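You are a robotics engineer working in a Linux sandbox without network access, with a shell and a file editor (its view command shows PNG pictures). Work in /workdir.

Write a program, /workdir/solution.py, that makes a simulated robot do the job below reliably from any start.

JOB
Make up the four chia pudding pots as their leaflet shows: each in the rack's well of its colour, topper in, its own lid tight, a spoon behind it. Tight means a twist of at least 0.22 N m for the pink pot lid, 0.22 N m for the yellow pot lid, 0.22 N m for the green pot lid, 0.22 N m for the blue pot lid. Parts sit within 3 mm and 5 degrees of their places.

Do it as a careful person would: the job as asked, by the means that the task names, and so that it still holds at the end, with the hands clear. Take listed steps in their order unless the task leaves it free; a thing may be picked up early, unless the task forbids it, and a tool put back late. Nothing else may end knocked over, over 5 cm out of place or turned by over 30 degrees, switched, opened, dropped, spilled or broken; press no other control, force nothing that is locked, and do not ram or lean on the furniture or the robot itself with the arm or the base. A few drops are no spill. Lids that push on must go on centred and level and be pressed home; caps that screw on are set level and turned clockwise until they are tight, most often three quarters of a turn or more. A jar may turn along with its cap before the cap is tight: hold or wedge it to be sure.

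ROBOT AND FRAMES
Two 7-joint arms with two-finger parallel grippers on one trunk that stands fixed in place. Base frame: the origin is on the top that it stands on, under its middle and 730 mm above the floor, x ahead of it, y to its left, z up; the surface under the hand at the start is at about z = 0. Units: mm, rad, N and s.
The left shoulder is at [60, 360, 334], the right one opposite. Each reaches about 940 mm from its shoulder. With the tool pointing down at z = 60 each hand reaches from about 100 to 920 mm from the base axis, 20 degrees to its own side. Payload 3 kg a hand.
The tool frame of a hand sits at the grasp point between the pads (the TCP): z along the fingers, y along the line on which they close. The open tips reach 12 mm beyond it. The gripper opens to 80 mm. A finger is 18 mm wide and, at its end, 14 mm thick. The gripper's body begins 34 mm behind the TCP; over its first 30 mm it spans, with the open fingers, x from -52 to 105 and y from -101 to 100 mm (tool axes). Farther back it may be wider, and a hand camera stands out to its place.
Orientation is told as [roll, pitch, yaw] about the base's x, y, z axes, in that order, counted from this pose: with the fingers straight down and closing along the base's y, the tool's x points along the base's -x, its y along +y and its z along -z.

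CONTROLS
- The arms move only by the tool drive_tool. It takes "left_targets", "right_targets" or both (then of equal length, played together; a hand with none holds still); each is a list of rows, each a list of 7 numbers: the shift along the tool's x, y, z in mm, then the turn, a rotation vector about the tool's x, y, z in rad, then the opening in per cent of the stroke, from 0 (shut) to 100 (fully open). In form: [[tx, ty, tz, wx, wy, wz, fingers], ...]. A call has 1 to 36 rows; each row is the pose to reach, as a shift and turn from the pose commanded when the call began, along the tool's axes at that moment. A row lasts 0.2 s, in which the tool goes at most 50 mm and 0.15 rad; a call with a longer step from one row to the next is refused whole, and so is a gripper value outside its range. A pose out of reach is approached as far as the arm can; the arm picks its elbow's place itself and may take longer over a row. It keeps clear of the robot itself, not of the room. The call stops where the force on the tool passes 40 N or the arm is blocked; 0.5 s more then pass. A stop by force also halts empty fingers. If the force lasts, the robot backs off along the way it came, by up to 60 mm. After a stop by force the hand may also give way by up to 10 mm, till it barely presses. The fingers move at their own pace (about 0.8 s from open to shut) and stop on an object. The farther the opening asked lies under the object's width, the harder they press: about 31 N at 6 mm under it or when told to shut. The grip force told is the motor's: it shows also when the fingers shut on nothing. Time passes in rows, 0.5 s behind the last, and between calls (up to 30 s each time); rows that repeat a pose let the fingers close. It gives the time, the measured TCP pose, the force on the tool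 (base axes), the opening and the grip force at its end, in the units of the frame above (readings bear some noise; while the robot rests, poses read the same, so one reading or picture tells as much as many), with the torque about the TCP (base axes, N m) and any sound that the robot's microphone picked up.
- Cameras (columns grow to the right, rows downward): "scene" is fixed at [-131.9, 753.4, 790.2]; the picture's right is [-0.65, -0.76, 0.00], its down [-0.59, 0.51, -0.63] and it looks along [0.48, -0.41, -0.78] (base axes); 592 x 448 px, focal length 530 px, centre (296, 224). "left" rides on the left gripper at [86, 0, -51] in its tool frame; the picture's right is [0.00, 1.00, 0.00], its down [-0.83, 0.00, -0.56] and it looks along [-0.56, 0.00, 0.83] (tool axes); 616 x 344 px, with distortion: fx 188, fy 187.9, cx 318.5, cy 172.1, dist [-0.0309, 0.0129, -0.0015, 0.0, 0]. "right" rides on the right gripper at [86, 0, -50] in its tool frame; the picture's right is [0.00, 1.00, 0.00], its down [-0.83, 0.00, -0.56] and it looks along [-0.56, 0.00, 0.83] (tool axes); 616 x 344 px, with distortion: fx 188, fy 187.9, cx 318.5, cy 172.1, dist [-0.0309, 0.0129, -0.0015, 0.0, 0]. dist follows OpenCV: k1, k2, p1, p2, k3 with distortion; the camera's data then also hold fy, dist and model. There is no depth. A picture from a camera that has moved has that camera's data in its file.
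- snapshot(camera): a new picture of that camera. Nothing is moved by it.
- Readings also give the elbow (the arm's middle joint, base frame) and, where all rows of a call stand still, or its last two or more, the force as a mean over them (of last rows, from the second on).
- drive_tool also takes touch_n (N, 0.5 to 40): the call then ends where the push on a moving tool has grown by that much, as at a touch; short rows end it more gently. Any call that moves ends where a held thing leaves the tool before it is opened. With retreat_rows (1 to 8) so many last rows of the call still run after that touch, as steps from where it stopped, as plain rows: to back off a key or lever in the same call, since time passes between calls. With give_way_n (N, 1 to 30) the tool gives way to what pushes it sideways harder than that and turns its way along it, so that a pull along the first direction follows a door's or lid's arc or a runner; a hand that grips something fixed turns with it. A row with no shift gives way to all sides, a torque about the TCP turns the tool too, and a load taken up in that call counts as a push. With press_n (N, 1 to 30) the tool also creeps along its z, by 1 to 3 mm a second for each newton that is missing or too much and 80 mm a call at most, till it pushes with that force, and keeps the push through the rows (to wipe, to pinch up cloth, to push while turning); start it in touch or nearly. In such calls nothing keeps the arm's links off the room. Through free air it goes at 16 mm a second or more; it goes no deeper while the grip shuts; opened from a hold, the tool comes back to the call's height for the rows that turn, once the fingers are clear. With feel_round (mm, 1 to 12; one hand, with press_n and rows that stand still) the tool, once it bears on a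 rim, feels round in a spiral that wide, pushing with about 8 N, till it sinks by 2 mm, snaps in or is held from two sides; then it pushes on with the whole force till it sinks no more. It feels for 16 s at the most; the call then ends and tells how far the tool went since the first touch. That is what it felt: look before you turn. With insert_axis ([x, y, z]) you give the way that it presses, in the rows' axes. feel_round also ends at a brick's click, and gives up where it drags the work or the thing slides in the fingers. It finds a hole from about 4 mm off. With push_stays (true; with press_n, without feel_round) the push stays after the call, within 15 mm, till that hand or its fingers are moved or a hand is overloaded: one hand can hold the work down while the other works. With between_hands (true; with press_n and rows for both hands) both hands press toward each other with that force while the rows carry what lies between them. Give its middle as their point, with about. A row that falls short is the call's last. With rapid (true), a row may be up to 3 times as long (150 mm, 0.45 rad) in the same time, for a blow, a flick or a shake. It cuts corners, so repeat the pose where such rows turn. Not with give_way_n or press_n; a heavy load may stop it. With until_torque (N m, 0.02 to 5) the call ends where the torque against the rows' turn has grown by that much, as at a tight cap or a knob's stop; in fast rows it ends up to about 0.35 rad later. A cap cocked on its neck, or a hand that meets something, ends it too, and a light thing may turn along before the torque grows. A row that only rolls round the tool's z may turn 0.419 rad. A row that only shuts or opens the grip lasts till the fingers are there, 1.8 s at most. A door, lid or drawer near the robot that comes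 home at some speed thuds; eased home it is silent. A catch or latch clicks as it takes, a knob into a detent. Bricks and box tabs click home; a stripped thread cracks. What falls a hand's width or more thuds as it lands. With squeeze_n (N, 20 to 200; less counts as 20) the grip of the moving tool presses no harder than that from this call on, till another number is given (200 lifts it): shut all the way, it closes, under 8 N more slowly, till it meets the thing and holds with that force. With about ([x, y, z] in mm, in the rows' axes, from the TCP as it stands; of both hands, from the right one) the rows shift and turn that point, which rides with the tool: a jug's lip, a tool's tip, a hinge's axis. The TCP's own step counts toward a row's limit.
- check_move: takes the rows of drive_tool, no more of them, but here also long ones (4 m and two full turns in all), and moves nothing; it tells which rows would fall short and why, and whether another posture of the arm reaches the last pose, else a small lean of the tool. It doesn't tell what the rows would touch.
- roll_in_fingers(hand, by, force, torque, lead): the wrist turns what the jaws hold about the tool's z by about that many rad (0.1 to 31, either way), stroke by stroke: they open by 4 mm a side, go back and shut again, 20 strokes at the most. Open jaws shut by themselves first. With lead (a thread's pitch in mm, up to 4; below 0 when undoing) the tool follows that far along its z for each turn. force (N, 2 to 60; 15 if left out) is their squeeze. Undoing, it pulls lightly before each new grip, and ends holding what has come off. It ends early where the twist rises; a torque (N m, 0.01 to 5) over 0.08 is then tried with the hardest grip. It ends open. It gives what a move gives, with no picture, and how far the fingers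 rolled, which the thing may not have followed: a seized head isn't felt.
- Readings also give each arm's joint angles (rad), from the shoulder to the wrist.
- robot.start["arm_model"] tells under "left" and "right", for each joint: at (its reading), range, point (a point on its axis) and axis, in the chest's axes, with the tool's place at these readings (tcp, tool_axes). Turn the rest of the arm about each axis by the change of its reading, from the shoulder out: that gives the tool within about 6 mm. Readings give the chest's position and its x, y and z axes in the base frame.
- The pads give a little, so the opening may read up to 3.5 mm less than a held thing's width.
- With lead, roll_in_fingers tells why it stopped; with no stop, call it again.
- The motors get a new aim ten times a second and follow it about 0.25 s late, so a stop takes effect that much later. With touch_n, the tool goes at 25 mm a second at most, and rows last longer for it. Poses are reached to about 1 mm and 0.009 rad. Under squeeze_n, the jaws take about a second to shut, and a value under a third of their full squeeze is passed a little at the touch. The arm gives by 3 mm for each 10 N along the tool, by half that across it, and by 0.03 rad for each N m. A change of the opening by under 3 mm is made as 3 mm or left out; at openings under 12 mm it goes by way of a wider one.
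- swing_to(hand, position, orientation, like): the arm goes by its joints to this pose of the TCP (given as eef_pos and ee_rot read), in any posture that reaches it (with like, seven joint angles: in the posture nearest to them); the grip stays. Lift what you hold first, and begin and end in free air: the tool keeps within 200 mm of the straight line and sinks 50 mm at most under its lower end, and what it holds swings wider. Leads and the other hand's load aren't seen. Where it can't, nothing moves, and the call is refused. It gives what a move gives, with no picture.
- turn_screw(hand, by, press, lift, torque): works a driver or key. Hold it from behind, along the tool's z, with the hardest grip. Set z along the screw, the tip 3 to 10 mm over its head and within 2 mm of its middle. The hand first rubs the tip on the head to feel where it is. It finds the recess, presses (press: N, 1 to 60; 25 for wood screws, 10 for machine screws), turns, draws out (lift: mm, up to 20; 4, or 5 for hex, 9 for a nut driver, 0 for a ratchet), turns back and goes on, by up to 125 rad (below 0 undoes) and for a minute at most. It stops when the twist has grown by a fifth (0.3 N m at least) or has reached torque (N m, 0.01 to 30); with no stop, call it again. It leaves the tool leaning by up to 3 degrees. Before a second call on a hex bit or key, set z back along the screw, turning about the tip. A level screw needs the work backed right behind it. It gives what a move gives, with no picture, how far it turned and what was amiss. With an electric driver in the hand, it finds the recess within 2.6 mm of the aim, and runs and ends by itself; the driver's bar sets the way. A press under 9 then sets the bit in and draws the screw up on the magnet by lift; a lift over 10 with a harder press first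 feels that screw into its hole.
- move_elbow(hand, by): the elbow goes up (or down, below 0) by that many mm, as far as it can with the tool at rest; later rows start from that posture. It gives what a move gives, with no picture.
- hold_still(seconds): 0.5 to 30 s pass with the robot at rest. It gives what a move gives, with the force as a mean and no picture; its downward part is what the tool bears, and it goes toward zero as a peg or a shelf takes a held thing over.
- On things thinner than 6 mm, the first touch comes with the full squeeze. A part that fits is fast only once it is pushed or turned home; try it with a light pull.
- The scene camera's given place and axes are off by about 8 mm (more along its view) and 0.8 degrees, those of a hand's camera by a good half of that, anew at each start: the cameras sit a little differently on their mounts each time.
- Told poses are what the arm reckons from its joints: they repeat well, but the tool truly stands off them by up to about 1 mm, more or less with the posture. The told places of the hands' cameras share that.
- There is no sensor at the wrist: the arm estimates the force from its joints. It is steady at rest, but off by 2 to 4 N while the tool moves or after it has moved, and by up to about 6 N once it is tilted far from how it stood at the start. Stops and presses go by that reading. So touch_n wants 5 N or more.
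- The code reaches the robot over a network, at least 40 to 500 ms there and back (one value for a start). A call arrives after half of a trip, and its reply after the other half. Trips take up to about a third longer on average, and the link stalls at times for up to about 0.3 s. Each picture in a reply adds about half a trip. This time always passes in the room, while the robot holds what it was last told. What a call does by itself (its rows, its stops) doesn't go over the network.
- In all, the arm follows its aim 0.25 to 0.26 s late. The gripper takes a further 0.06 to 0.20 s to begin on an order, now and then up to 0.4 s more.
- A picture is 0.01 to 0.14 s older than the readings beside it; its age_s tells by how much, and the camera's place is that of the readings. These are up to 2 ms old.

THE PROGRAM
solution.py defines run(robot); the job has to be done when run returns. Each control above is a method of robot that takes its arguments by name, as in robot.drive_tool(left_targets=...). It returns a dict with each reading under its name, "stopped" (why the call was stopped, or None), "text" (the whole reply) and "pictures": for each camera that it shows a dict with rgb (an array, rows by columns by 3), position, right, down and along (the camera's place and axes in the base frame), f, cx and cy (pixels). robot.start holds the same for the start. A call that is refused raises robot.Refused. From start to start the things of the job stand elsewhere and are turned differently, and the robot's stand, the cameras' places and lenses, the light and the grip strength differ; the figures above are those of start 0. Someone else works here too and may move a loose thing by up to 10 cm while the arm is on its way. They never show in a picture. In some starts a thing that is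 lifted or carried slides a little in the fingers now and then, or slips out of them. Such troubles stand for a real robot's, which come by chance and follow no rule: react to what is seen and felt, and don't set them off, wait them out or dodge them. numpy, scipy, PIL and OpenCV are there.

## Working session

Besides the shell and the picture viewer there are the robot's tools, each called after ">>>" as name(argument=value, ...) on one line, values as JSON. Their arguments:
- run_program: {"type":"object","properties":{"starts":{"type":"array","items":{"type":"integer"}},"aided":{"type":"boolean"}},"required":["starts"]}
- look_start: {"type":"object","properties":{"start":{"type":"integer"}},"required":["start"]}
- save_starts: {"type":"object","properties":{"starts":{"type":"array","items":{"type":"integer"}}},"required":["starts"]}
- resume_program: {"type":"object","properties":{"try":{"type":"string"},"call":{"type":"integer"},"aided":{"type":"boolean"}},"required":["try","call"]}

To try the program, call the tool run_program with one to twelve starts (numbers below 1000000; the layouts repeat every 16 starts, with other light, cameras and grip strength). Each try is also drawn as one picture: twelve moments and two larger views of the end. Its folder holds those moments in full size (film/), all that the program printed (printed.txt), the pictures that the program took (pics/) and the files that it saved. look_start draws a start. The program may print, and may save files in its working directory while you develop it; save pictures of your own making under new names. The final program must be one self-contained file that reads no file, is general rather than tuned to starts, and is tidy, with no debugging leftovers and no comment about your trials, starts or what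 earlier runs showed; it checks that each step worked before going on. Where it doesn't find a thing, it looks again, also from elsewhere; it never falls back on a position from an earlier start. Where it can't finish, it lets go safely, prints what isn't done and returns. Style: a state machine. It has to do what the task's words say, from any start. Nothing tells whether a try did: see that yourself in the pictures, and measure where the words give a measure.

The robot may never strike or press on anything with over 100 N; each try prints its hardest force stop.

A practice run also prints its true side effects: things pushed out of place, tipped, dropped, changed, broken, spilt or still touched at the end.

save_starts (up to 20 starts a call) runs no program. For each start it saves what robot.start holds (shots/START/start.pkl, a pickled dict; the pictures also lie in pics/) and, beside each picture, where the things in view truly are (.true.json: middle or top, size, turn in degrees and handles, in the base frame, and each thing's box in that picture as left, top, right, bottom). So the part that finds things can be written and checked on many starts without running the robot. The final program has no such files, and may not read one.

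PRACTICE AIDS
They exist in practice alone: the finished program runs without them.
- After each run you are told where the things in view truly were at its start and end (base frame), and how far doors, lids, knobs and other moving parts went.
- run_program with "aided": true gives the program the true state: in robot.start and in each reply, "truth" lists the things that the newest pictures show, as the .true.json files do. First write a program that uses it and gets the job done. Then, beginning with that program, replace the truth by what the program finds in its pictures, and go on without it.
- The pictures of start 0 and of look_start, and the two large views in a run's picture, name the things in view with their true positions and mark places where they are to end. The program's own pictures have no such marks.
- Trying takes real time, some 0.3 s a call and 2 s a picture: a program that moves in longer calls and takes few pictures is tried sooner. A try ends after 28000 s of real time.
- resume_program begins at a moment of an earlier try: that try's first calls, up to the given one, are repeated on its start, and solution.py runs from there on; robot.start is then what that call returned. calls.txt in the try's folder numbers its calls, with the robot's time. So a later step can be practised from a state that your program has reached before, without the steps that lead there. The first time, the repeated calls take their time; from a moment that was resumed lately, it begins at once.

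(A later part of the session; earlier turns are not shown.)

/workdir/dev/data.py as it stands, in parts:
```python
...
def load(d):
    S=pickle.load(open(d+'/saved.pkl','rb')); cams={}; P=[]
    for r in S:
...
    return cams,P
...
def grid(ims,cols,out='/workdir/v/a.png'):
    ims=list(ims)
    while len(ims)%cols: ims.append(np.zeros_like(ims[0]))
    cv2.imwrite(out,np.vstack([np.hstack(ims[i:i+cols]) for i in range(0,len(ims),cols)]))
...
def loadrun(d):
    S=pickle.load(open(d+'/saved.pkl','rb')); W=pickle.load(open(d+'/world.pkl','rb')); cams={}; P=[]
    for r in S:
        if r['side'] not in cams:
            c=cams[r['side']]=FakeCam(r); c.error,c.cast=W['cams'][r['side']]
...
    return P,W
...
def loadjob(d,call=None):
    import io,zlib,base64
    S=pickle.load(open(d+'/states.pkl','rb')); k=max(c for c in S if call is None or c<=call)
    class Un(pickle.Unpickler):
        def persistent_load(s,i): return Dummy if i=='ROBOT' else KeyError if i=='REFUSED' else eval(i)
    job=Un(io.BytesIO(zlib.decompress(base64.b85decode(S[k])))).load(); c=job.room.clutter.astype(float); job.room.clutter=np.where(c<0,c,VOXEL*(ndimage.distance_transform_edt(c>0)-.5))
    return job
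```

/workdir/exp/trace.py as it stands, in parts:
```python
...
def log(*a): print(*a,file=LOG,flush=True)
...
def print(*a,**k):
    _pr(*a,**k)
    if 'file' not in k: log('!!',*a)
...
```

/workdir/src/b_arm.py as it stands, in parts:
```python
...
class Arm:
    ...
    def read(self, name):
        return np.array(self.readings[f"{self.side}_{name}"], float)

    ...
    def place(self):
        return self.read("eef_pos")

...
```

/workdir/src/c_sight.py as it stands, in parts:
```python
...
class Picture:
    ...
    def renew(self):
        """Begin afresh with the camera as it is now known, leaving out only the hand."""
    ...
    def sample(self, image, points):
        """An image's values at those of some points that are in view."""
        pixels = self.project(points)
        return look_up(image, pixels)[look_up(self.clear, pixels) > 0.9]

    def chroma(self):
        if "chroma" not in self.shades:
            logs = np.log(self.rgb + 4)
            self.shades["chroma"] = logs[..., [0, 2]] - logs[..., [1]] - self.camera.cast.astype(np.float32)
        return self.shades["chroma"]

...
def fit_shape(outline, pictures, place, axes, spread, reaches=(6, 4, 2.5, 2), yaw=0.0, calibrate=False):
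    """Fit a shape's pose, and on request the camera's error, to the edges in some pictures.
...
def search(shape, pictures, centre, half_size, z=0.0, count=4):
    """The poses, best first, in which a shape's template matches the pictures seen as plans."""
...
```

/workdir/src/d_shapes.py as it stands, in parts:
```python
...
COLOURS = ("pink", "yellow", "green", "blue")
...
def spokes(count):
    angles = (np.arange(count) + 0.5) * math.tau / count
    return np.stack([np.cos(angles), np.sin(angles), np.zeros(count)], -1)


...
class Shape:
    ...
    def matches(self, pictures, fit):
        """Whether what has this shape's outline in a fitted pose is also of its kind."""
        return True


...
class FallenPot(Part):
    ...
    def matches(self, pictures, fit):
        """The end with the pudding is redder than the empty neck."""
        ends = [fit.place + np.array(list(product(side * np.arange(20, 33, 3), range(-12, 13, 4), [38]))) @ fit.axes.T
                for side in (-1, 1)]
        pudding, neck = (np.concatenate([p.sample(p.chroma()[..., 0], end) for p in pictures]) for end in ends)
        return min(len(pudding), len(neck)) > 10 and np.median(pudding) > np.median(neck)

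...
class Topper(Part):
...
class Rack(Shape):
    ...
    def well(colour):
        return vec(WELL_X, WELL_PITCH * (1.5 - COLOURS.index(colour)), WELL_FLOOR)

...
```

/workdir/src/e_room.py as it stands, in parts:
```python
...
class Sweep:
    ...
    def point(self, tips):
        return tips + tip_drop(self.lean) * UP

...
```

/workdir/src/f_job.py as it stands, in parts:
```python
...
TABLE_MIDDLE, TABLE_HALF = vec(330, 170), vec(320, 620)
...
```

```bash
cd /workdir && sed -n 381,720p src/f_job.py
```

```text
    # -- Putting it in place ------------------------------------------------------------------

    def measure_load(self, picture):
        """See how the part lies in the fingers by now."""
        load = self.load
        place, axes = picture.tool_place + picture.tool_axes @ load.place, picture.tool_axes @ load.axes
        yaw, _ = yaw_and_lean(picture.tool_axes)
        fits = [fit_shape(load.part.outline, [picture], place - sunk * UP, axes, load.part.play, (8, 5, 3, 2), yaw)
                for sunk in (0, 5, 10, 15)]
        fit = max(fits, key=lambda f: f.support - 0.02 * norm(f.place - place))
        if fit.holds(0.3):
            load.place = picture.tool_axes.T @ (fit.place - picture.tool_place)
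            load.axes = picture.tool_axes.T @ fit.axes
        picture.hide(picture.tool_place + load.points() @ picture.tool_axes.T)

    def shows_rack(self, picture):
        """Whether a picture bears out the rack's pose. The more edges it shows, the more it may correct it."""
        rack = self.room.rack
        fit = fit_shape(rack.outline, [picture], rack.place, rack.axes, vec(4, 4, 1, 0, 0, 0.01), (8, 5, 3, 2))
        shown = fit.holds(0.52) and norm(fit.place - rack.place) < fit.count / 25
        if shown:
            rack.take(fit)
        return shown

    def measure_seat(self, picture, seat):
        """Where a point of the rack is, by the edges round it."""
        rack = self.room.rack
        fit = fit_shape(rack.outline_round(seat, 100), [picture], rack.place, rack.axes, vec(1, 1, 1, 0, 0, 0), (2, 2))
        return fit.place + fit.axes @ seat if fit.holds(0.5, 40) else rack.point(seat)

    def look_past_load(self):
        """Find the rack anew from higher up and aside, where the load hides less of it."""
        arm = self.grip.arm
        yaw, _ = yaw_and_lean(arm.axes)
        lean = max(self.load.lean, 0)
        axes = attitude(yaw, lean)
        points = [at_height(arm.place + 80 * heading(yaw + turn), 170 + norm(self.load.place)) for turn in ASIDE]
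        point = min(points, key=lambda p: max(EASY, self.room.cost(arm, [p], axes, arm.width)))
        self.travel(arm, arm.within_reach(point, axes), yaw, lean)
        picture = arm.camera.snap()
        self.measure_load(picture)
        self.locate_rack([picture])

    def aim(self, doubt):
        """Bring the load over its seat and look. Gives the seat's place and the hand's yaw."""
        arm, load, colour = self.grip.arm, self.load, self.step.colour
        if doubt:
            self.look_past_load()
        for _ in range(4):
            yaw, lean = self.carry_to(self.room.seat_for(load.part, colour)), load.lean
            picture = arm.camera.snap()
            self.measure_load(picture)
            if not doubt and not self.shows_rack(picture):
                return self.aim(doubt=True)
            foot = self.measure_seat(picture, self.room.rack.seat(load.part, colour))
            if norm((load.tool_pose(foot, yaw)[0] - arm.place)[:2]) < 8 and abs(load.lean - lean) < rad(4):
                return foot, yaw
        raise Trouble(f"the {load.part.name} does not keep still in the fingers")

    def short_of(self, foot):
        arm = self.grip.arm
        return (arm.place + arm.axes @ self.load.place - foot)[2]

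    def lower_round_part(self, foot, yaw):
        arm, part = self.grip.arm, self.load.part
        point, axes = self.load.tool_pose(foot, yaw)
        arm.settle_at(point + (part.entry - part.seat + 6) * UP, axes)
        if not arm.feel_to(point - 4 * UP, axes):
            arm.feel_to(point - 12 * UP, axes)
        for _ in range(2):
            self.check_load()
            if self.short_of(foot) < part.tolerance:
                return True
            arm.stay(2, feel_round=3, **arm.pressing(LIGHT_PUSH))
            arm.ease_off()
        return self.short_of(foot) < part.tolerance

    def lower_spoon(self, foot, yaw):
        """Peck for the hole, each time where it most likely is after the misses so far."""
        arm, load, depth = self.grip.arm, self.load, Spoon.entry - Spoon.seat
        offsets = np.array(list(product(np.arange(-6, 6.1, 0.3), np.arange(-4.5, 4.6, 0.3), [0])))
        places, chance = foot + offsets @ rot_z(yaw).T, np.exp(-0.5 * (offsets ** 2) @ vec(0.25, 0.45, 0))
        for _ in range(MOST_PECKS):
            point, axes = load.tool_pose(places[chance.argmax()], yaw)
            arm.settle_at(point + (depth + 4) * UP, axes)
            if arm.feel_to(point, axes, 5) and self.short_of(foot) < depth - 3:
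                arm.feel_to(at_height(arm.place, point[2]), arm.axes, 9)
            self.check_load()
            if self.short_of(foot) < Spoon.tolerance:
                return True
            missed = arm.place + arm.axes @ load.place
            chance *= 1 - 0.8 * np.exp(-((places - missed)[:, :2] ** 2).sum(1) / PECK_AREA)
            arm.move_to(arm.place + 4 * UP)
        return False

    def insert(self):
        arm, part = self.grip.arm, self.load.part
        lower = self.lower_spoon if isinstance(part, Spoon) else self.lower_round_part
        for doubt in (False, True, True):
            if lower(*self.aim(doubt)):
                break
            arm.move_to(arm.place + ABOVE * UP)
        else:
            raise Trouble(f"the {part.name} does not go in")
        self.put_in_rack(part, arm.axes @ self.load.axes)
        self.let_go()
        if not self.seen_in_place([arm.camera.snap()], part):
            return State.CHECK
        self.step.done = True
        return State.CHOOSE

    def put_in_rack(self, part, axes):
        rack = self.room.rack
        part.place, part.axes = rack.point(rack.seat(part, self.step.colour)), np.eye(3)
        if isinstance(part, Spoon):
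            part.stand(at_height(part.place, Pot.seat), axes)
            if part in self.room.comb.spoons:
                self.room.comb.spoons.remove(part)
        rack.contents[self.step.colour].append(part)

    def let_go(self):
        arm, part = self.grip.arm, self.load.part
        self.load = None
        arm.set_opening(part.width + (27 if isinstance(part, Spoon) else 12))
        away = arm.place - 45 * arm.axes[:, 2] if isinstance(part, Spoon) else arm.place + 20 * UP
        arm.move([(away, arm.axes), (away + 35 * UP, arm.axes)])

    def look_at(self, pictures, part):
        """How a part in the rack sits, or None if it is not there."""
        fits = [fit_shape(part.outline, pictures, part.place + up * UP, part.axes, part.leeway, (8, 5, 3, 2))
                for up in part.rests]
        fit = max(fits, key=lambda f: f.support - 0.005 * norm(f.place - part.place))
        return fit if fit.holds(0.3) and part.matches(pictures, fit) else None

    def seen_in_place(self, pictures, part):
        fit = self.look_at(pictures, part)
        return fit is not None and norm(fit.place - part.place) < 5 and fit.tilt < rad(5)

    # -- Turning a part in its place ------------------------------------------------------------

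    def hover_for(self, sweeps, tips, opening):
        """Bring a hand over some fingertips' place, for the first of some sweeps that it can make."""
        for sweep in sweeps[:20]:
            arm, turning = sweep.arm, sweep.poses(tips)
            self.make_way_for(arm)
            arm.opening = opening
            way = self.room.way_to(arm, sweep.point(tips) + ABOVE * UP, sweep.first, sweep.lean,
                                   after=turning + sweep.poses(tips + 2 * ABOVE * UP)[-1:])
            if way:
                arm.travel(way)
                return sweep
        raise Trouble("no hand can turn it")

    def come_down(self, sweep, tips, part):
        arm, (point, axes) = sweep.arm, sweep.poses(tips)[0]
        arm.settle_at(point + 28 * UP, axes)
        if arm.is_barred(point, axes):
            raise Trouble(f"the fingers met something beside the {part.name}")

    def screw(self, sweep, lid, angle, push, **options):
        """One stroke: grip a lid, push on it, turn it and let go. Gives the reason of an early stop."""
        arm = sweep.arm
        behind = (sweep.first - yaw_and_lean(arm.axes)[0] + 0.2) % math.tau - 0.2
        if behind > 0.05:
            back = replace(sweep, first=sweep.first - behind, last=sweep.first).poses(lid.place + Lid.tips * UP)
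            arm.move(back)
            arm.settle_at(*back[-1], shift=1.5)
        arm.close_on(Lid.width, lid.name)
        for part_push in (value for value in PUSH_STEPS if value <= push):
            arm.stay(3, **arm.pressing(part_push))
        stopped = arm.spin(-angle, **arm.pressing(push), **options)
        lid.place[2] = max(lid.place[2] - THREAD_DEPTH * angle / THREAD_TURN, Lid.seat - THREAD_DEPTH)
        arm.ease_off()
        arm.set_opening(LID_OPENING)
        return stopped

    def tighten(self):
        """Run a lid down its thread, then twist it under a firm push, which keeps the pot from turning along."""
        room, inside = self.room, self.room.rack.contents[self.step.colour]
        lid = inside[-1]
        sweeps = sweeps_for(room, self.arms.values(), lid.place + (Lid.tips - 2) * UP, LID_OPENING, inside, LEANS[:5])
        sweeps.sort(key=lambda s: 0.1 * s.cost + 4 * s.lean + 0.5 * (s.arm in self.parked) - min(s.span, math.pi))
        sweep = self.hover_for(sweeps, lid.place + Lid.tips * UP, LID_OPENING)
        arm = sweep.arm
        fit = self.look_at([arm.camera.snap()], lid)
        if fit is None:
            raise Trouble(f"the {lid.name} is not on its pot")
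        lid.place = at_height(fit.place, lid.place[2])
        self.come_down(sweep, lid.place + Lid.tips * UP, lid)
        strokes = math.ceil(RUN_DOWN / min(sweep.span, LONGEST_STROKE))
        for _ in range(strokes):
            self.screw(sweep, lid, RUN_DOWN / strokes, LIGHT_PUSH if self.step.tries == 1 else MEDIUM_PUSH)
        short = min(sweep.span, FIRM_STROKE)
        snug = any(not self.screw(sweep, lid, short, FIRM_PUSH) for _ in range(3))
        stops = (self.screw(sweep, lid, short, FIRM_PUSH, until_torque=TIGHT_TWIST) for _ in range(4))
        tight = snug and any("the torque" in str(stop) for stop in stops)
        arm.move_to(arm.place + ABOVE * UP)
        fit = self.look_at([arm.camera.snap()], lid)
        if not tight or fit is None or fit.place[2] > Lid.seat - THREAD_DEPTH / 2:
            raise Trouble(f"the {lid.name} has not come down tight")
        self.step.done = True
        return State.CHOOSE

    def turn(self):
        """Take a standing spoon by the faces of its bowl, push it home and turn its hollow toward the pot."""
        room, rack, colour = self.room, self.room.rack, self.step.colour
        spoon = rack.contents[colour][-1]
        for _ in range(3):
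            tips, turns = spoon.point(BOWL_TIPS * UP), []
            for free in sweeps_for(room, self.arms.values(), tips, BOWL_OPENING, rack.contents[colour], [0.0]):
                firsts = spoon.yaw + math.pi * (np.arange(-4, 4) + 0.5)
                for first in firsts[(firsts <= free.first) & (firsts >= free.last)]:
                    for wanted in (rack.yaw - spoon.yaw) % math.tau - vec(0, math.tau):
                        last = np.clip(first + wanted, free.last, free.first)
                        cost = 0.1 * free.cost + 10 * abs(first + wanted - last) + abs(wanted) + (free.arm in self.parked)
                        turns.append(replace(free, cost=cost, first=first, last=last))
            sweep = self.hover_for(sorted(turns, key=lambda s: s.cost), tips, BOWL_OPENING)
            arm = sweep.arm
            picture = arm.camera.snap()
            if not self.shows_rack(picture):
                self.locate_rack([picture])
                if norm(spoon.point(BOWL_TIPS * UP) - tips) > 5:
                    continue
            hole = self.measure_seat(picture, rack.hole(colour))
            self.come_down(sweep, spoon.point(BOWL_TIPS * UP), spoon)
            arm.close_on(BOWL_THICKNESS, spoon.name)
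            turning = sweep.poses(at_height(hole, Pot.seat + BOWL_TIPS))
            if arm.place[2] > turning[0][0][2] + 3:
                arm.move_to(at_height(hole, arm.place[2]))
                arm.feel_to(*turning[0])
            arm.move([(at_height(point, arm.place[2]), axes) for point, axes in turning])
            spoon.stand(rack.point(at_height(rack.hole(colour), Pot.seat)), rot_z(sweep.last - sweep.first) @ spoon.axes)
            arm.set_opening(BOWL_OPENING)
            arm.move_to(arm.place + ABOVE * UP)
            if abs(wrap(rack.yaw - spoon.yaw)) < rad(2):
                self.step.done = True
                return State.CHOOSE
        raise Trouble("the spoon could not be turned far enough")

    # -- Checking, making good, and the end -----------------------------------------------------

    def step_for(self, colour, shape, state):
        return next(s for s in self.steps if (s.colour, s.shape, s.state) == (colour, shape, state))

    def audit(self, colour):
        """Look at the uppermost part in a well and at its spoon, and open the steps that do not hold."""
        rack = self.room.rack
        inside = rack.contents[colour]
        pictures = self.views_of(rack.point((rack.well(colour) + rack.hole(colour)) / 2))
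        self.locate_rack(pictures)
        for part in inside[-2 if len(inside) == 4 else -1:]:
            fit, steps = self.look_at(pictures, part), [s for s in self.steps if (s.colour, s.shape) == (colour, type(part))]
            if fit is None or (not isinstance(part, Spoon) and not self.seen_in_place(pictures, part)):
                inside.remove(part)
                for step in steps:
                    step.done = False
                continue
            steps[0].done = True
            if isinstance(part, Lid) and fit.place[2] > Lid.seat - THREAD_DEPTH / 2:
                steps[1].done = False
            if isinstance(part, Spoon) and (fit.place[2] > Pot.seat + 4 or fit.tilt > rad(5)):
                part.take(fit)
                steps[1].done = False

    def check(self):
        """See whether the step's part is in its place after all, or no longer is."""
        step, rack = self.step, self.room.rack
        if step is None:
            return State.SURVEY
        if self.carried is not None and self.carried not in rack.inside():
            self.put_in_rack(self.carried, self.worker.axes)
        if any(isinstance(part, step.shape) for part in rack.contents[step.colour]):
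            self.audit(step.colour)
        return State.CHOOSE if self.step_for(step.colour, step.shape, State.FETCH).done else State.SURVEY

    def inspect(self):
        """Look at all four pots once more."""
        self.inspections += 1
        before = len(self.room.rack.inside())
        for colour in sorted(COLOURS, key=lambda c: norm(self.room.rack.point(self.room.rack.well(c)) - self.worker.place)):
            if self.room.rack.contents[colour]:
                self.audit(colour)
        if not self.upcoming():
            return State.FINISH
        return State.SURVEY if len(self.room.rack.inside()) < before else State.CHOOSE

    def put_back(self):
        """Take the load back to where it came from."""
        grip, load = self.grip, self.load
        hover, over, around = grip.places()
        lean = grip.lean if isinstance(load.part, Spoon) or grip.rights else load.lean
        self.travel(grip.arm, hover, grip.yaw, lean)
        grip.arm.move_to(over)
        grip.arm.feel_to(around - 5 * UP, attitude(grip.yaw, lean))
        self.let_go()
        self.carried = None

    def release(self):
        """Get the working hand empty and clear."""
        arm = self.worker
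        arm.ease_off()
        if self.holding():
            self.put_back()
        else:
            if self.grip and not self.carried:
                self.room.barred.append((self.grip.places()[-1], self.grip.axes))
            self.load = None
            arm.set_opening(min(arm.width + 12, FULL_OPENING) if arm.opening == 0 else arm.opening)
            arm.move_to(arm.within_reach(arm.place + ABOVE * UP, arm.axes))
        return State.CHECK

    def set_down(self):
        """Lower a load that cannot be taken back onto what is under it."""
        if self.holding():
            self.worker.feel_to(at_height(self.worker.place, 0), self.worker.axes)
            self.let_go()
        self.load = None
        return State.SURVEY

    def finish(self):
        left = [step.text for step in self.steps if not step.done]
        print("Not done: " + "; ".join(left) if left else "All four pots are made up.")
        side = self.worker.side if self.worker else "left"
        self.view_from(*min((view for view in SURVEY_VIEWS if view[0] == side),
                            key=lambda view: abs(view[2] - self.room.rack.place[1])))
        return State.END


def run(robot):
    Job(robot).run()
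```

```bash
cd /workdir && ls runs/ | tail -30; ls dev exp; cat dev/data.py; cat exp/trace.py; cat dev/t_cast.py dev/t_hue.py; cat lg.sh tr.sh res.sh
```

```text
047_start1027
047_start1031
048_start1020
049_start1020
050_start1024
051_start1024
052_start1028
052_start1029
052_start1030
052_start1032
052_start1033
052_start1034
052_start1036
052_start1037
052_start1038
052_start1039
052_start1040
052_start1041
053_start1042
053_start1043
053_start1044
053_start1045
053_start1046
053_start1047
053_start1048
053_start1049
053_start1050
053_start1051
053_start1053
053_start1054
dev:
base.py
camerr.pkl
col.py
data.py
ed.py
kin.py
plan.py
res.py
show.py
t_bias.py
t_carve.py
t_cast.py
t_comb.py
t_comb2.py
t_dims.py
t_fall.py
t_find.py
t_grips.py
t_hem.py
t_hue.py
t_leaf.py
t_mz.py
t_obj.py
t_peck.py
t_plan.py
t_pot.py
t_pot2.py
t_pot3.py
t_probe.py
t_rack.py
t_rem.py
t_top.py
truth.py
vz.py

exp:
base.py
blob.py
e1.py
e2.py
e3.py
e30.py
e31.py
e32.py
e33.py
e34.py
e35.py
e36.py
e4.py
e5.py
fall.py
n2.py
near.py
park.py
tight.py
trace.py
util.py
import sys,glob,pickle,importlib,types,os
import numpy as np, cv2
src=''.join(open(f).read() for f in sorted(glob.glob('/workdir/src/*.py')))
exec(compile(src,'sol','exec'))
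class FakeCam:
    def __init__(s,rec):
        place,axes=told_pose(rec['pic']); s.seat=rec['axes'].T@(place-rec['place']),rec['axes'].T@axes
        s.error=np.zeros(6); s.cast=np.zeros(2)
def load(d):
    S=pickle.load(open(d+'/saved.pkl','rb')); cams={}; P=[]
    for r in S:
        c=cams.setdefault(r['side'],FakeCam(r)); p=Picture(c,r['pic'],r['place'],r['width']); p.tag=r['tag']; p.side=r['side']; p.truth=r['truth']; p.raw=r['pic']['rgb']; P.append(p)
    return cams,P
def alltruth(P):
    T={}
    for p in P:
        for t in p.truth: T[(t['name'],)+tuple(int(round(v/8)) for v in t['centre'][:2])]=t
    out=[]
    for t in T.values():
        if not any(o['name']==t['name'] and np.hypot(*(np.array(o['centre'])-t['centre'])[:2])<8 for o in out): out.append(t)
    return out
def draw(p,outline,f,box=None,z=3,reach=2):
    pts,found,nrm,n=trace(outline,p,f.place,f.axes,p.camera.error,reach)
    E=np.vstack([p.project(f.place+e.points@f.axes.T) for e in outline(f.axes.T@(p.eye-f.place))])
    if box is None:
        c=(E.min(0)+E.max(0))/2; h=(E.max(0)-E.min(0)).max()/2+8; box=(c[0]-h,c[1]-h,2*h,2*h); z=z/(2*h)
    M=np.array([[z,0,-box[0]*z],[0,z,-box[1]*z]],float)
    im=cv2.warpAffine(p.raw[...,::-1].copy(),M,(int(round(box[2]*z)),int(round(box[3]*z))),flags=cv2.INTER_CUBIC)
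    im=(255*(im/255.)**.75).astype(np.uint8)
    for A,col in ((E,(0,0,255)),(found,(0,255,255))):
        for q in A: cv2.circle(im,tuple(int(v) for v in np.clip((M@[*q,1])*16,-1e5,1e5)),16,col,-1,cv2.LINE_AA,4)
    return im[::-1,::-1].copy()
def grid(ims,cols,out='/workdir/v/a.png'):
    ims=list(ims)
    while len(ims)%cols: ims.append(np.zeros_like(ims[0]))
    cv2.imwrite(out,np.vstack([np.hstack(ims[i:i+cols]) for i in range(0,len(ims),cols)]))
def ready(d):
    cams,P=load(d); T=alltruth(P); rack=Rack(); rk=[t for t in T if 'rack' in t['name']][0]
    rack.place=at_height(rk['centre'],0); rack.axes=rot_z(rad(rk['yaw']+90))
    for s in cams:
        ps=[p for p in P if p.side==s]
        f=fit_shape(rack.outline,ps,rack.place,rack.axes,rack.spread,(10,8,6,4,3,2,2),calibrate=True); cams[s].error=f.camera_error
        pts=rack.point(np.array([(x,y,RAIL_TOP) for x in (37,41,45) for y in np.r_[-110:-60:5,-25:26:5,60:110:5]]))
        cams[s].cast=np.median(np.vstack([look_up(p.chroma(),p.project(pts))[look_up(p.clear,p.project(pts))>.9] for p in ps]),0)
    for p in P: p.renew()
    return P,T,rack
def loadrun(d):
    S=pickle.load(open(d+'/saved.pkl','rb')); W=pickle.load(open(d+'/world.pkl','rb')); cams={}; P=[]
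    for r in S:
        if r['side'] not in cams:
            c=cams[r['side']]=FakeCam(r); c.error,c.cast=W['cams'][r['side']]
        p=Picture(cams[r['side']],r['pic'],r['place'],r['width']); p.tag=r['tag']; p.side=r['side']; p.truth=r['truth']; p.raw=r['pic']['rgb']; p.call=r['call']; P.append(p)
    return P,W
def crop(p,point,half,size=400,gamma=.75):
    c=p.project(np.array(point,float)); z=size/(2*half); M=np.array([[z,0,-(c[0]-half)*z],[0,z,-(c[1]-half)*z]])
    im=cv2.warpAffine(p.raw[...,::-1].copy(),M,(size,size),flags=cv2.INTER_CUBIC)
    return (255*(im/255.)**gamma).astype(np.uint8)[::-1,::-1].copy()
class Dummy:
    Refused=KeyError
def loadjob(d,call=None):
    import io,zlib,base64
    S=pickle.load(open(d+'/states.pkl','rb')); k=max(c for c in S if call is None or c<=call)
    class Un(pickle.Unpickler):
        def persistent_load(s,i): return Dummy if i=='ROBOT' else KeyError if i=='REFUSED' else eval(i)
    job=Un(io.BytesIO(zlib.decompress(base64.b85decode(S[k])))).load(); c=job.room.clutter.astype(float); job.room.clutter=np.where(c<0,c,VOXEL*(ndimage.distance_transform_edt(c>0)-.5))
    return job

# ---- development only ----
import pickle, time, traceback
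np.set_printoptions(precision=1, suppress=True)
SAVED=[]; LOG=open('log.txt','w'); NCALL=[0]; JOB=[None]
def log(*a): print(*a,file=LOG,flush=True)
class Spy:
    def __init__(s,r): s.r=r; s.start=r.start; s.Refused=r.Refused
    def __getattr__(s,n):
        def f(**k):
            NCALL[0]+=1
            out=getattr(s.r,n)(**k)
            if n=='snapshot':
                a=JOB[0].arms[k['camera']]
                SAVED.append(dict(tag=str(JOB[0].step.text if JOB[0].step else 'survey'),side=a.side,pic=out['pictures'][a.side],place=a.place,axes=a.axes,width=a.width,truth=out.get('truth'),error=a.camera.error.copy(),cast=a.camera.cast.copy(),call=NCALL[0]))
                log('#%d pic %d'%(NCALL[0],len(SAVED)-1))
            elif n=='check_move':
                if 'short' in out['text']: log('#%d check'%NCALL[0],out['text'][:250])
            elif n in('move_elbow','swing_to'):
                log('#%d %s t%.0f'%(NCALL[0],n,out['clock']),out[k['hand']+'_joint angles'],out[k['hand']+'_elbow'],out['stopped'])
            else:
                side='left' if 'left_targets' in k or k.get('hand')=='left' else 'right'; rows=k.get(side+'_targets',[])
                g=lambda x:np.array(out[side+'_'+x],float); ax=Rotation.from_euler('xyz',g('ee_rot')).as_matrix()@FINGERS_DOWN
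                o=''.join(' %s=%s'%(x,k[x]) for x in k if 'targets' not in x and x!='insert_axis')
                log('#%d %s%d t%.0f'%(NCALL[0],side[0],len(rows),out['clock']),g('eef_pos'),np.degrees(yaw_and_lean(ax)),'F',g('ft_force'),'Mz %.2f w%.1f'%(g('moment')[2],g('grip_width'))+o,*(['STOP',out['stopped'][:200]] if out['stopped'] else []),*(['SOUND',out[x]] for x in out if 'sound' in x or 'heard' in x))
                if 'feel_round' in k: log('    ',[ (x,out[x]) for x in out if 'feel' in x or 'felt' in x])
            return out
        return f
_pr=print
def print(*a,**k):
    _pr(*a,**k)
    if 'file' not in k: log('!!',*a)
_fit=fit_shape; FITS=[]
def fit_shape(outline,pictures,place,axes,*a,**k):
    f=_fit(outline,pictures,place,axes,*a,**k)
    n=getattr(getattr(outline,'__self__',None),'name','near')
    if len(pictures)<=2 or f.support>.35: log('   fit',n,f.place,'d',f.place-place,'tilt %.1f sup %.2f n %d'%(math.degrees(f.tilt),f.support,f.count))
    if len(pictures)==1: FITS.append((len(SAVED)-1,n,f.place,f.axes,f.support))
    return f
def _wrap(cls,name,show=None):
    old=getattr(cls,name)
    def new(self,*a,**k):
        if not show: log('==',name,self.step.text if self.step else '')
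        r=old(self,*a,**k)
        if show: log('  ',name,show(self,r))
        return r
    setattr(cls,name,new)
for n in ('look_round','stand_up','make_room','lay_down','fetch','insert','tighten','turn','check','release','set_down','inspect','finish'): _wrap(Job,n)
_wrap(Job,'approach',lambda s,r:'%s %s %s cost %.0f yaw %.0f lean %.0f'%((g:=s.grip).arm.side,g.part.name,g.part.place,g.cost,math.degrees(g.yaw),math.degrees(g.lean)) if r else 'NONE')
_wrap(Job,'measure_load',lambda s,r:'%s lean %.1f'%(s.load.place,math.degrees(s.load.lean)))
_wrap(Job,'hover_for',lambda s,w:'%s lean %.0f %.0f -> %.0f'%(w.arm.side,*np.degrees([w.lean,w.first,w.last])))
_wrap(Job,'look_at',lambda s,f:'None' if f is None else '%s tilt %.1f sup %.2f'%(f.place,math.degrees(f.tilt),f.support))
_wrap(Job,'short_of',lambda s,r:'%.1f'%r)
_wrap(Job,'look_past_load',lambda s,r:'%s'%s.room.rack.place)
_wrap(Job,'aim',lambda s,r:'%s'%r[0])
import io,zlib,base64,enum
STATES={}
class Pk(pickle.Pickler):
    def persistent_id(s,o):
        if isinstance(o,Spy): return 'ROBOT'
        if isinstance(o,State): return 'State.'+o.name
        if isinstance(o,type) and globals().get(o.__name__) is o and o.__module__==Job.__module__: return o.__name__
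        if o is JOB[0].refused: return 'REFUSED'
    def reducer_override(s,o):
        if type(o).__module__==Job.__module__ and not isinstance(o,(type,State)): return object.__new__,(type(o),),o.__dict__
        return NotImplemented
def freeze(job):
    for a in job.arms.values(): a.readings={k:v for k,v in a.readings.items() if k not in('pictures','truth','text')}
    c=job.room.clutter; job.room.clutter=np.clip(c,-100,100).round().astype(np.int8)
    b=io.BytesIO(); Pk(b).dump(job); job.room.clutter=c; STATES[NCALL[0]]=base64.b85encode(zlib.compress(b.getvalue())).decode()
_choose=Job.choose
def _ch(self):
    freeze(self); log('STATE',NCALL[0]); return _choose(self)
Job.choose=_ch
def regrid(c):
    if c.shape!=VOXEL_COUNTS: c=np.concatenate([c[:,:1].repeat(10,1),c],1)
    return c.astype(float)
def thaw(blob,spy):
    class Un(pickle.Unpickler):
        def persistent_load(s,i): return spy if i=='ROBOT' else spy.Refused if i=='REFUSED' else eval(i)
    job=Un(io.BytesIO(zlib.decompress(base64.b85decode(blob)))).load(); job.room.clutter=regrid(job.room.clutter)
    lr=Job.look_round
    def once(self): Job.look_round=lr; return State.CHOOSE
    Job.look_round=once
    return job
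def run(robot):
    if 'BLOB' in globals(): NCALL[0]=BLOBCALL; JOB[0]=job=thaw(BLOB,Spy(robot))
    else: JOB[0]=job=Job(Spy(robot))
    try: (globals().get('experiment') or Job.run)(job)
    except Exception: log(traceback.format_exc()); print(traceback.format_exc()[-600:])
    finally:
        pickle.dump(STATES,open('states.pkl','wb')); pickle.dump(SAVED,open('saved.pkl','wb')); pickle.dump(FITS,open('fits.pkl','wb'))
        pickle.dump(dict(rack=(job.room.rack.place,job.room.rack.axes),clutter=job.room.clutter.astype(np.float16),cams={s:(a.camera.error,a.camera.cast) for s,a in job.arms.items()}),open('world.pkl','wb'))
exec(open('/workdir/dev/data.py').read())
np.set_printoptions(precision=2,suppress=True)
for d in sys.argv[1:]:
    P,W=loadrun(d); job=loadjob(d,min(pickle.load(open(d+'/states.pkl','rb')))); rack=job.room.rack; out=d[-4:]
    for side in ('left','right'):
        own=[p for p in P[:12] if p.side==side][:5]
        rail = rack.point(np.array([(HOLE_X, y + dy, RAIL_TOP) for y in (-86, 0, 86) for dy in range(-25, 26, 2)]))
        rgb=np.median(np.vstack([p.sample(p.rgb,rail) for p in own]),0)
        def hue(pts):
            c=np.vstack([p.sample(p.chroma(),pts) for p in own])
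            if len(c)<5: return np.nan
            m=np.median(c,0); return np.degrees(np.arctan2(m[1],m[0]))
        pk=[q for q in job.room.parts if q.name=='pink lid']
        out+=' | %s rail %s cast %s pink %.0f straw %.0f'%(side[0],rgb.astype(int),own[0].camera.cast,hue(pk[0].place+27*UP+25*spokes(24)) if pk else np.nan,hue(np.vstack([q.place+18*UP+8*spokes(24) for q in job.room.parts if q.kind=='strawberry'])))
    print(out)
exec(open('/workdir/dev/data.py').read())
np.set_printoptions(precision=2,suppress=True)
P,W=loadrun(sys.argv[1]); print({k:v[1] for k,v in W['cams'].items()})
def hs(p,pts):
    c=p.sample(p.chroma(),pts)
    if len(c)<3: return '-'
    m=np.median(c,0); return '%s h%.0f s%.2f L%.0f'%(p.side[0],np.degrees(np.arctan2(m[1],m[0])),np.hypot(*m),np.median(p.sample(p.rgb,pts)))
for a in sys.argv[2:]:
    idx,_,r=a.partition(':'); v=list(map(float,r.split(','))); lo,hi=map(int,idx.split('-'))
    print(a,[hs(P[i],vec(*v[:3])+v[3]*spokes(24)) for i in range(lo,hi+1)])
#!/bin/bash
# lg.sh rundir [from-pattern]
d=${1:-$(ls -d /workdir/runs/* | tail -1)}
sed -n "/${2:-^STATE}/,\$p" $d/log.txt | grep -v "check\|fit near\| pic \|move_elbow" | awk '/^#/ && !/touch|press|STOP|SOUND/ {next} {print}' | sed 's/STOP stopped in row \([0-9]*\) ([a-z]* hand): the \([a-z]*\) .*/STOP \2/' | cut -c1-${W:-140}
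#!/bin/bash
# tr.sh rundir [before] : the log lines that lead to each trouble
grep -v "check\|fit near\|move_elbow" $1/log.txt | awk '/^#/ && !/touch|press|STOP|SOUND| pic / {next} {print}' | sed 's/STOP stopped in row \([0-9]*\) ([a-z]* hand): the \([a-z]*\) .*/STOP \2/' | grep -B${2:-7} "^!!" | cut -c1-${W:-135}
#!/bin/bash
# res.sh rundir call [experiment files]
cd /workdir; python3 -c "
import pickle; S=pickle.load(open('$1/states.pkl','rb')); open('exp/blob.py','w').write('BLOBCALL=$2\nBLOB=%r\n'%S[$2])"; shift; shift; ./build.sh exp/trace.py exp/blob.py "$@"
```

```bash
cd /workdir && python3 dev/t_cast.py runs/052_start* runs/053_start* 2>&1 | cut -c1-200; python3 - <<'E'
exec(open('/workdir/dev/data.py').read())
P,W=loadrun('runs/053_start1045')
ims=[P[i].raw[...,::-1] for i in (0,1,2,3,4,8)]
grid(ims,2)
E
```

```text
1028 | l rail [218 216 208] cast [ 0.01 -0.04] pink 20 straw 0 | r rail [216 215 207] cast [ 0.   -0.03] pink 21 straw -0
1029 | l rail [192 188 176] cast [ 0.03 -0.06] pink 15 straw -3 | r rail [174 175 168] cast [-0.   -0.04] pink 14 straw -3
1030 | l rail [218 218 210] cast [ 0.   -0.04] pink 19 straw 0 | r rail [194 190 182] cast [ 0.02 -0.04] pink 19 straw 1
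1032 | l rail [195 202 207] cast [-0.04  0.02] pink 21 straw 1 | r rail [173 173 172] cast [ 0. -0.] pink 21 straw 1
1033 | l rail [199 201 205] cast [-0.01  0.02] pink 19 straw -0 | r rail [194 196 195] cast [-0.01 -0.  ] pink 19 straw -0
1034 | l rail [169 167 164] cast [ 0.01 -0.02] pink 20 straw 1 | r rail [175 169 161] cast [ 0.03 -0.04] pink 21 straw 0
1036 | l rail [246 251 236] cast [-0.01 -0.07] pink 19 straw 1 | r rail [254 253 233] cast [ 0.   -0.08] pink 18 straw 0
1037 | l rail [177 182 182] cast [-0.03 -0.  ] pink 20 straw 1 | r rail [206 215 213] cast [-0.04 -0.01] pink 21 straw 0
1038 | l rail [187 194 196] cast [-0.04  0.01] pink 20 straw 1 | r rail [209 197 188] cast [ 0.06 -0.05] pink 21 straw 1
1039 | l rail [205 208 210] cast [-0.02  0.01] pink 21 straw 1 | r rail [172 176 174] cast [-0.02 -0.01] pink 20 straw 0
1040 | l rail [184 194 194] cast [-0.05  0.  ] pink 19 straw 1 | r rail [140 146 142] cast [-0.04 -0.03] pink 21 straw 1
1041 | l rail [197 193 191] cast [ 0.02 -0.01] pink 20 straw -31 | r rail [205 195 189] cast [ 0.05 -0.03] pink 20 straw -36
1042 | l rail [161 165 171] cast [-0.02  0.04] pink -56 straw 1 | r rail [182 185 186] cast [-0.02  0.01] pink -55 straw 1
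1043 | l rail [226 230 237] cast [-0.02  0.03] pink 23 straw -28 | r rail [199 211 222] cast [-0.06  0.05] pink 22 straw -53
1044 | l rail [189 195 195] cast [-0.03  0.  ] pink 20 straw 1 | r rail [193 183 175] cast [ 0.05 -0.05] pink 21 straw 0
1045 | l rail [254 254 252] cast [ 0.   -0.01] pink 9 straw -7 | r rail [250 246 235] cast [ 0.01 -0.05] pink 16 straw -2
1046 | l rail [208 203 193] cast [ 0.02 -0.05] pink 19 straw -1 | r rail [197 197 186] cast [-0.   -0.06] pink 20 straw -0
1047 | l rail [201 207 205] cast [-0.03 -0.01] pink 23 straw -52 | r rail [209 209 198] cast [-0.   -0.05] pink 24 straw -3
1048 | l rail [194 194 183] cast [ 0.   -0.06] pink 22 straw -1 | r rail [206 201 186] cast [ 0.02 -0.07] pink 21 straw -1
1049 | l rail [206 204 204] cast [0.01 0.  ] pink 21 straw 1 | r rail [174 184 189] cast [-0.06  0.03] pink 21 straw 1
1050 | l rail [219 219 204] cast [ 0.   -0.06] pink 21 straw 0 | r rail [172 166 154] cast [ 0.04 -0.07] pink 20 straw -0
1051 | l rail [202 209 209] cast [-0.03  0.  ] pink 21 straw 1 | r rail [202 188 178] cast [ 0.07 -0.06] pink 19 straw 0
1053 | l rail [177 177 170] cast [ 0.   -0.04] pink 20 straw 0 | r rail [167 182 183] cast [-0.08  0.01] pink 20 straw 0
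1054 | l rail [225 220 211] cast [ 0.02 -0.04] pink 22 straw 0 | r rail [213 208 195] cast [ 0.03 -0.06] pink 22 straw -1
```

View /workdir/v/a.png

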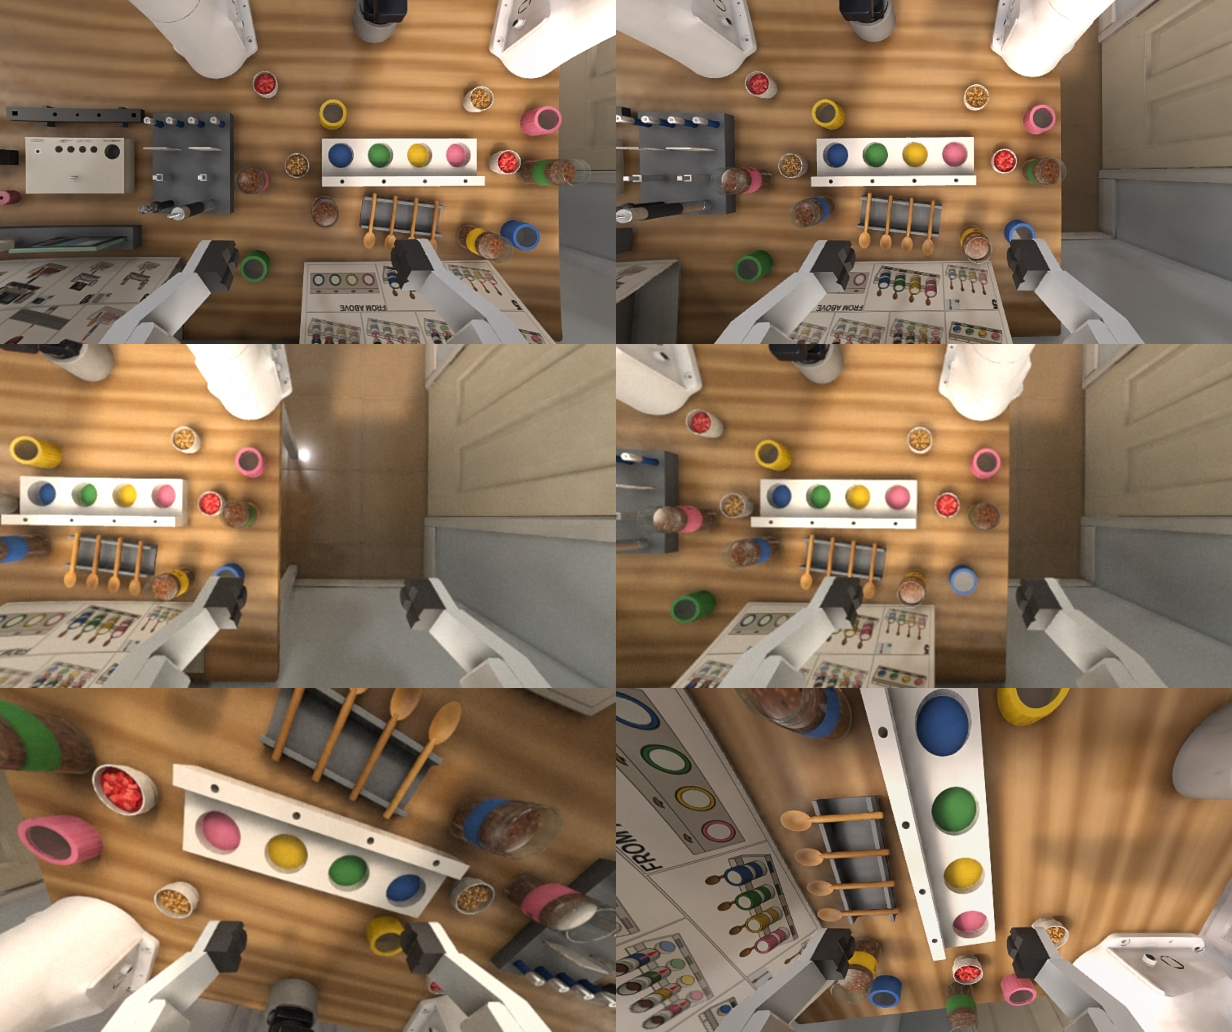

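```bash
cd /workdir && cat > dev/t_cast2.py <<'E'
exec(open('/workdir/dev/data.py').read())
np.set_printoptions(precision=2,suppress=True)
for d in sys.argv[1:]:
    P,W=loadrun(d); job=loadjob(d,min(pickle.load(open(d+'/states.pkl','rb')))); rack=job.room.rack
    for side in ('left','right'):
        own=[p for p in P[:12] if p.side==side][:5]; out=d[-4:]+side[0]
        def ch(pts): return np.median(np.vstack([p.sample(p.chroma(),pts) for p in own]),0)
        for c in COLOURS:
            m=ch(rack.point(rack.well(c)+np.vstack([r*spokes(12) for r in (4,8,12)])))
            out+=' %s %5.2f %5.2f h%4.0f|'%(c[0],*m,np.degrees(np.arctan2(m[1],m[0])))
        print(out)
E
python3 dev/t_cast2.py runs/052_start10{28,29,30,36,38,40} runs/053_start10{43,45,47,51,53}
```

```text
1028l p  0.56  0.22 h  22| y  0.17 -1.20 h -82| g -0.61 -0.54 h-138| b -0.50  0.51 h 134|
1028r p  0.56  0.22 h  22| y  0.17 -1.20 h -82| g -0.61 -0.54 h-138| b -0.50  0.51 h 134|
1029l p  0.57  0.21 h  20| y  0.18 -1.06 h -81| g -0.57 -0.50 h-139| b -0.44  0.50 h 132|
1029r p  0.60  0.22 h  20| y  0.18 -1.08 h -81| g -0.57 -0.49 h-139| b -0.45  0.50 h 132|
1030l p  0.55  0.21 h  21| y  0.16 -1.00 h -81| g -0.54 -0.46 h-140| b -0.43  0.47 h 132|
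1030r p  0.59  0.22 h  20| y  0.19 -1.16 h -81| g -0.54 -0.45 h-140| b -0.44  0.48 h 132|
1036l p  0.54  0.23 h  23| y  0.17 -1.02 h -81| g -0.52 -0.46 h-139| b -0.41  0.49 h 129|
1036r p  0.60  0.22 h  20| y  0.20 -1.04 h -79| g -0.49 -0.46 h-137| b -0.38  0.50 h 128|
1038l p  0.56  0.23 h  22| y  0.18 -1.09 h -81| g -0.58 -0.50 h-139| b -0.46  0.51 h 132|
1038r p  0.56  0.23 h  22| y  0.17 -1.15 h -82| g -0.60 -0.54 h-138| b -0.46  0.52 h 132|
1040l p  0.58  0.22 h  21| y  0.18 -1.09 h -81| g -0.54 -0.44 h-140| b -0.42  0.47 h 132|
1040r p  0.60  0.23 h  21| y  0.19 -1.19 h -81| g -0.62 -0.53 h-139| b -0.49  0.52 h 133|
1043l p  0.55  0.22 h  22| y  0.17 -0.98 h -80| g -0.52 -0.46 h-139| b -0.39  0.45 h 131|
1043r p  0.57  0.24 h  22| y  0.18 -1.13 h -81| g -0.52 -0.47 h-138| b -0.41  0.46 h 132|
1045l p  0.58  0.10 h  10| y  0.22 -1.29 h -80| g -0.49 -0.65 h-127| b -0.33  0.39 h 131|
1045r p  0.61  0.18 h  17| y  0.23 -1.22 h -79| g -0.50 -0.56 h-132| b -0.38  0.49 h 128|
1047l p  0.53  0.21 h  22| y  0.16 -0.99 h -81| g -0.51 -0.46 h-138| b -0.43  0.47 h 133|
1047r p  0.57  0.27 h  25| y  0.17 -1.09 h -81| g -0.53 -0.48 h-138| b -0.41  0.45 h 132|
1051l p  0.55  0.22 h  22| y  0.17 -1.04 h -81| g -0.56 -0.49 h-139| b -0.43  0.49 h 131|
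1051r p  0.57  0.22 h  21| y  0.17 -1.08 h -81| g -0.55 -0.49 h-138| b -0.44  0.50 h 131|
1053l p  0.57  0.22 h  22| y  0.17 -1.18 h -82| g -0.58 -0.52 h-138| b -0.42  0.48 h 131|
1053r p  0.57  0.22 h  21| y  0.17 -1.18 h -82| g -0.63 -0.54 h-139| b -0.50  0.52 h 134|
```

```bash
cd /workdir && ls runs/053_start1045 runs/053_start1045/film | head -40; head -c 1500 runs/053_start1045/printed.txt; grep -n "== \| pic " runs/053_start1045/log.txt | awk '/look_round/{c=6} c-->0' | cut -c1-60 | head -60
```

```text
runs/053_start1045:
calls.txt
film
film.png
fits.pkl
log.txt
pics
printed.txt
saved.pkl
solution.py
states.pkl
world.pkl

runs/053_start1045/film:
00_0s.png
01_57s.png
02_142s.png
03_224s.png
04_381s.png
05_598s.png
06_836s.png
07_1093s.png
08_1357s.png
09_1680s.png
10_2065s.png
11_2444s.png
yellow pot in its well: the fingers met something beside the yellow pot
topper in the green pot: the part has not been found
topper in the green pot: the part has not been found
topper in the green pot: the part has not been found
topper in the green pot: the part has not been found
topper in the green pot: the part has not been found
pink lid tight: the pink lid is not on its pot
pink lid on: the part has not been found
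pink lid on: the part has not been found
pink lid on: the part has not been found
pink lid on: the part has not been found
topper in the pink pot: the part has not been found
topper in the pink pot: the part has not been found
topper in the pink pot: the part has not been found
Not done: topper in the pink pot; pink lid on; pink lid tight; spoon behind the pink pot; spoon facing the pink pot; topper in the green pot; green lid on; green lid tight; spoon behind the green pot; spoon facing the green pot
1:== look_round 
5:#6 pic 0
8:#10 pic 1
13:#17 pic 2
15:#20 pic 3
22:#25 pic 4
129:== look_round yellow pot in its well
131:#91 pic 16
133:#94 pic 17
138:#101 pic 18
140:#104 pic 19
164:#107 pic 20
344:== look_round topper in the green pot
347:#220 pic 39
350:#224 pic 40
354:#230 pic 41
357:#234 pic 42
373:#237 pic 43
424:== look_round topper in the green pot
430:#280 pic 50
433:#284 pic 51
438:#291 pic 52
440:#294 pic 53
453:#297 pic 54
471:== look_round topper in the green pot
474:#315 pic 58
477:#319 pic 59
482:#326 pic 60
484:#329 pic 61
498:#332 pic 62
518:== look_round topper in the green pot
521:#352 pic 66
524:#356 pic 67
528:#362 pic 68
531:#366 pic 69
544:#369 pic 70
564:== look_round topper in the green pot
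567:#388 pic 74
570:#392 pic 75
575:#399 pic 76
578:#403 pic 77
591:#406 pic 78
664:== look_round pink lid tight
669:#465 pic 88
672:#469 pic 89
676:#475 pic 90
678:#478 pic 91
690:#481 pic 92
864:== look_round pink lid on
870:#622 pic 106
873:#626 pic 107
877:#632 pic 108
879:#635 pic 109
889:#638 pic 110
907:== look_round pink lid on
910:#656 pic 114
913:#660 pic 115
918:#667 pic 116
920:#670 pic 117
930:#673 pic 118
```

```bash
cd /workdir && cat > dev/t_srch.py <<'E'
exec(open('/workdir/dev/data.py').read())
import re
np.set_printoptions(precision=2,suppress=True)
def recast(P,rack):
    for side in ('left','right'):
        own=[p for p in P[:12] if p.side==side][:5]; cam=own[0].camera
        ds=[np.median(np.vstack([p.sample(p.chroma(),rack.point(rack.well(c)+8*spokes(24))) for p in own]),0)-v for c,v in {"pink": (0.57, 0.22), "green": (-0.55, -0.49), "blue": (-0.43, 0.49)}.items()]
        cam.cast=cam.cast+np.mean(ds,0)
    for p in P: p.renew()
def groups(d):
    L=open(d+'/log.txt').read().split('\n'); G=[]; on=False
    for l in L:
        if l.startswith('=='): on='look_round' in l; G+= [[]] if on else []
        elif on and (m:=re.match(r'#(\d+) pic (\d+)',l)): G[-1].append((int(m[1]),int(m[2])))
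    return G
if __name__=='__main__':
  d=sys.argv[1]; P,W=loadrun(d); first=min(pickle.load(open(d+'/states.pkl','rb'))); job=loadjob(d,first)
  if 'old' not in sys.argv: recast(P,job.room.rack)
  print([(p.name,p.place[:2].round()) for p in job.room.parts if isinstance(p,Topper)])
  for g in groups(d)[:5]:
    ps=[P[i] for _,i in g[:4]]; t=Topper('s','strawberry')
    gs=search(t,ps,TABLE_MIDDLE,TABLE_HALF,count=30); out=[]
    for k,(pl,ax) in enumerate(gs):
        f=fit_shape(t.outline,ps,pl,ax,t.spread)
        if f.support>.35: out.append('%d:(%.0f,%.0f) %.2f%s'%(k,*f.place[:2],f.support,'S' if t.matches(ps,f) else 'G' if Topper('g','granola').matches(ps,f) else ''))
    print(g[0],' '.join(out))
E
python3 dev/t_srch.py runs/053_start1045 old; python3 dev/t_srch.py runs/053_start1045
```

```text
[('strawberry topper', array([324., 285.])), ('granola topper', array([ 330., -174.])), ('strawberry topper', array([ 155., -242.])), ('granola topper', array([186., 226.]))]
(6, 0) 0:(331,-174) 0.90G 1:(155,-242) 0.86S 2:(186,226) 0.94G 7:(324,285) 0.97S 8:(492,325) 0.48 9:(645,753) 0.39
(91, 16) 0:(331,-173) 0.87G 2:(155,-241) 0.83S 3:(187,226) 0.94G 13:(325,285) 0.99S 17:(490,317) 0.42 22:(428,-117) 0.38 27:(640,547) 0.38
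(220, 39) 0:(633,789) 0.50 1:(186,226) 0.96G 6:(630,769) 0.49 15:(324,285) 0.91S 17:(491,325) 0.48 22:(638,529) 0.37
(280, 50) 3:(636,759) 0.37 14:(324,285) 0.93S 18:(491,319) 0.38
(315, 58) 15:(491,319) 0.43 23:(324,285) 0.97S
[('strawberry topper', array([324., 285.])), ('granola topper', array([ 330., -174.])), ('strawberry topper', array([ 155., -242.])), ('granola topper', array([186., 226.]))]
(6, 0) 0:(186,225) 0.95G 1:(331,-174) 0.90G 2:(155,-242) 0.87S 3:(324,285) 0.98S 15:(645,753) 0.39 26:(492,325) 0.45
(91, 16) 0:(331,-173) 0.89G 1:(187,226) 0.94G 2:(155,-241) 0.85S 3:(325,285) 0.99S 20:(428,-118) 0.41 21:(492,322) 0.39
(220, 39) 0:(186,226) 0.97G 1:(324,285) 0.91S 2:(633,789) 0.50 10:(630,769) 0.49 21:(491,325) 0.50 27:(642,578) 0.38 29:(638,529) 0.36
(280, 50) 0:(324,285) 0.93S 12:(636,759) 0.37 21:(489,317) 0.36 29:(643,603) 0.39
(315, 58) 0:(324,285) 0.98S 27:(642,527) 0.44 29:(648,629) 0.40
```

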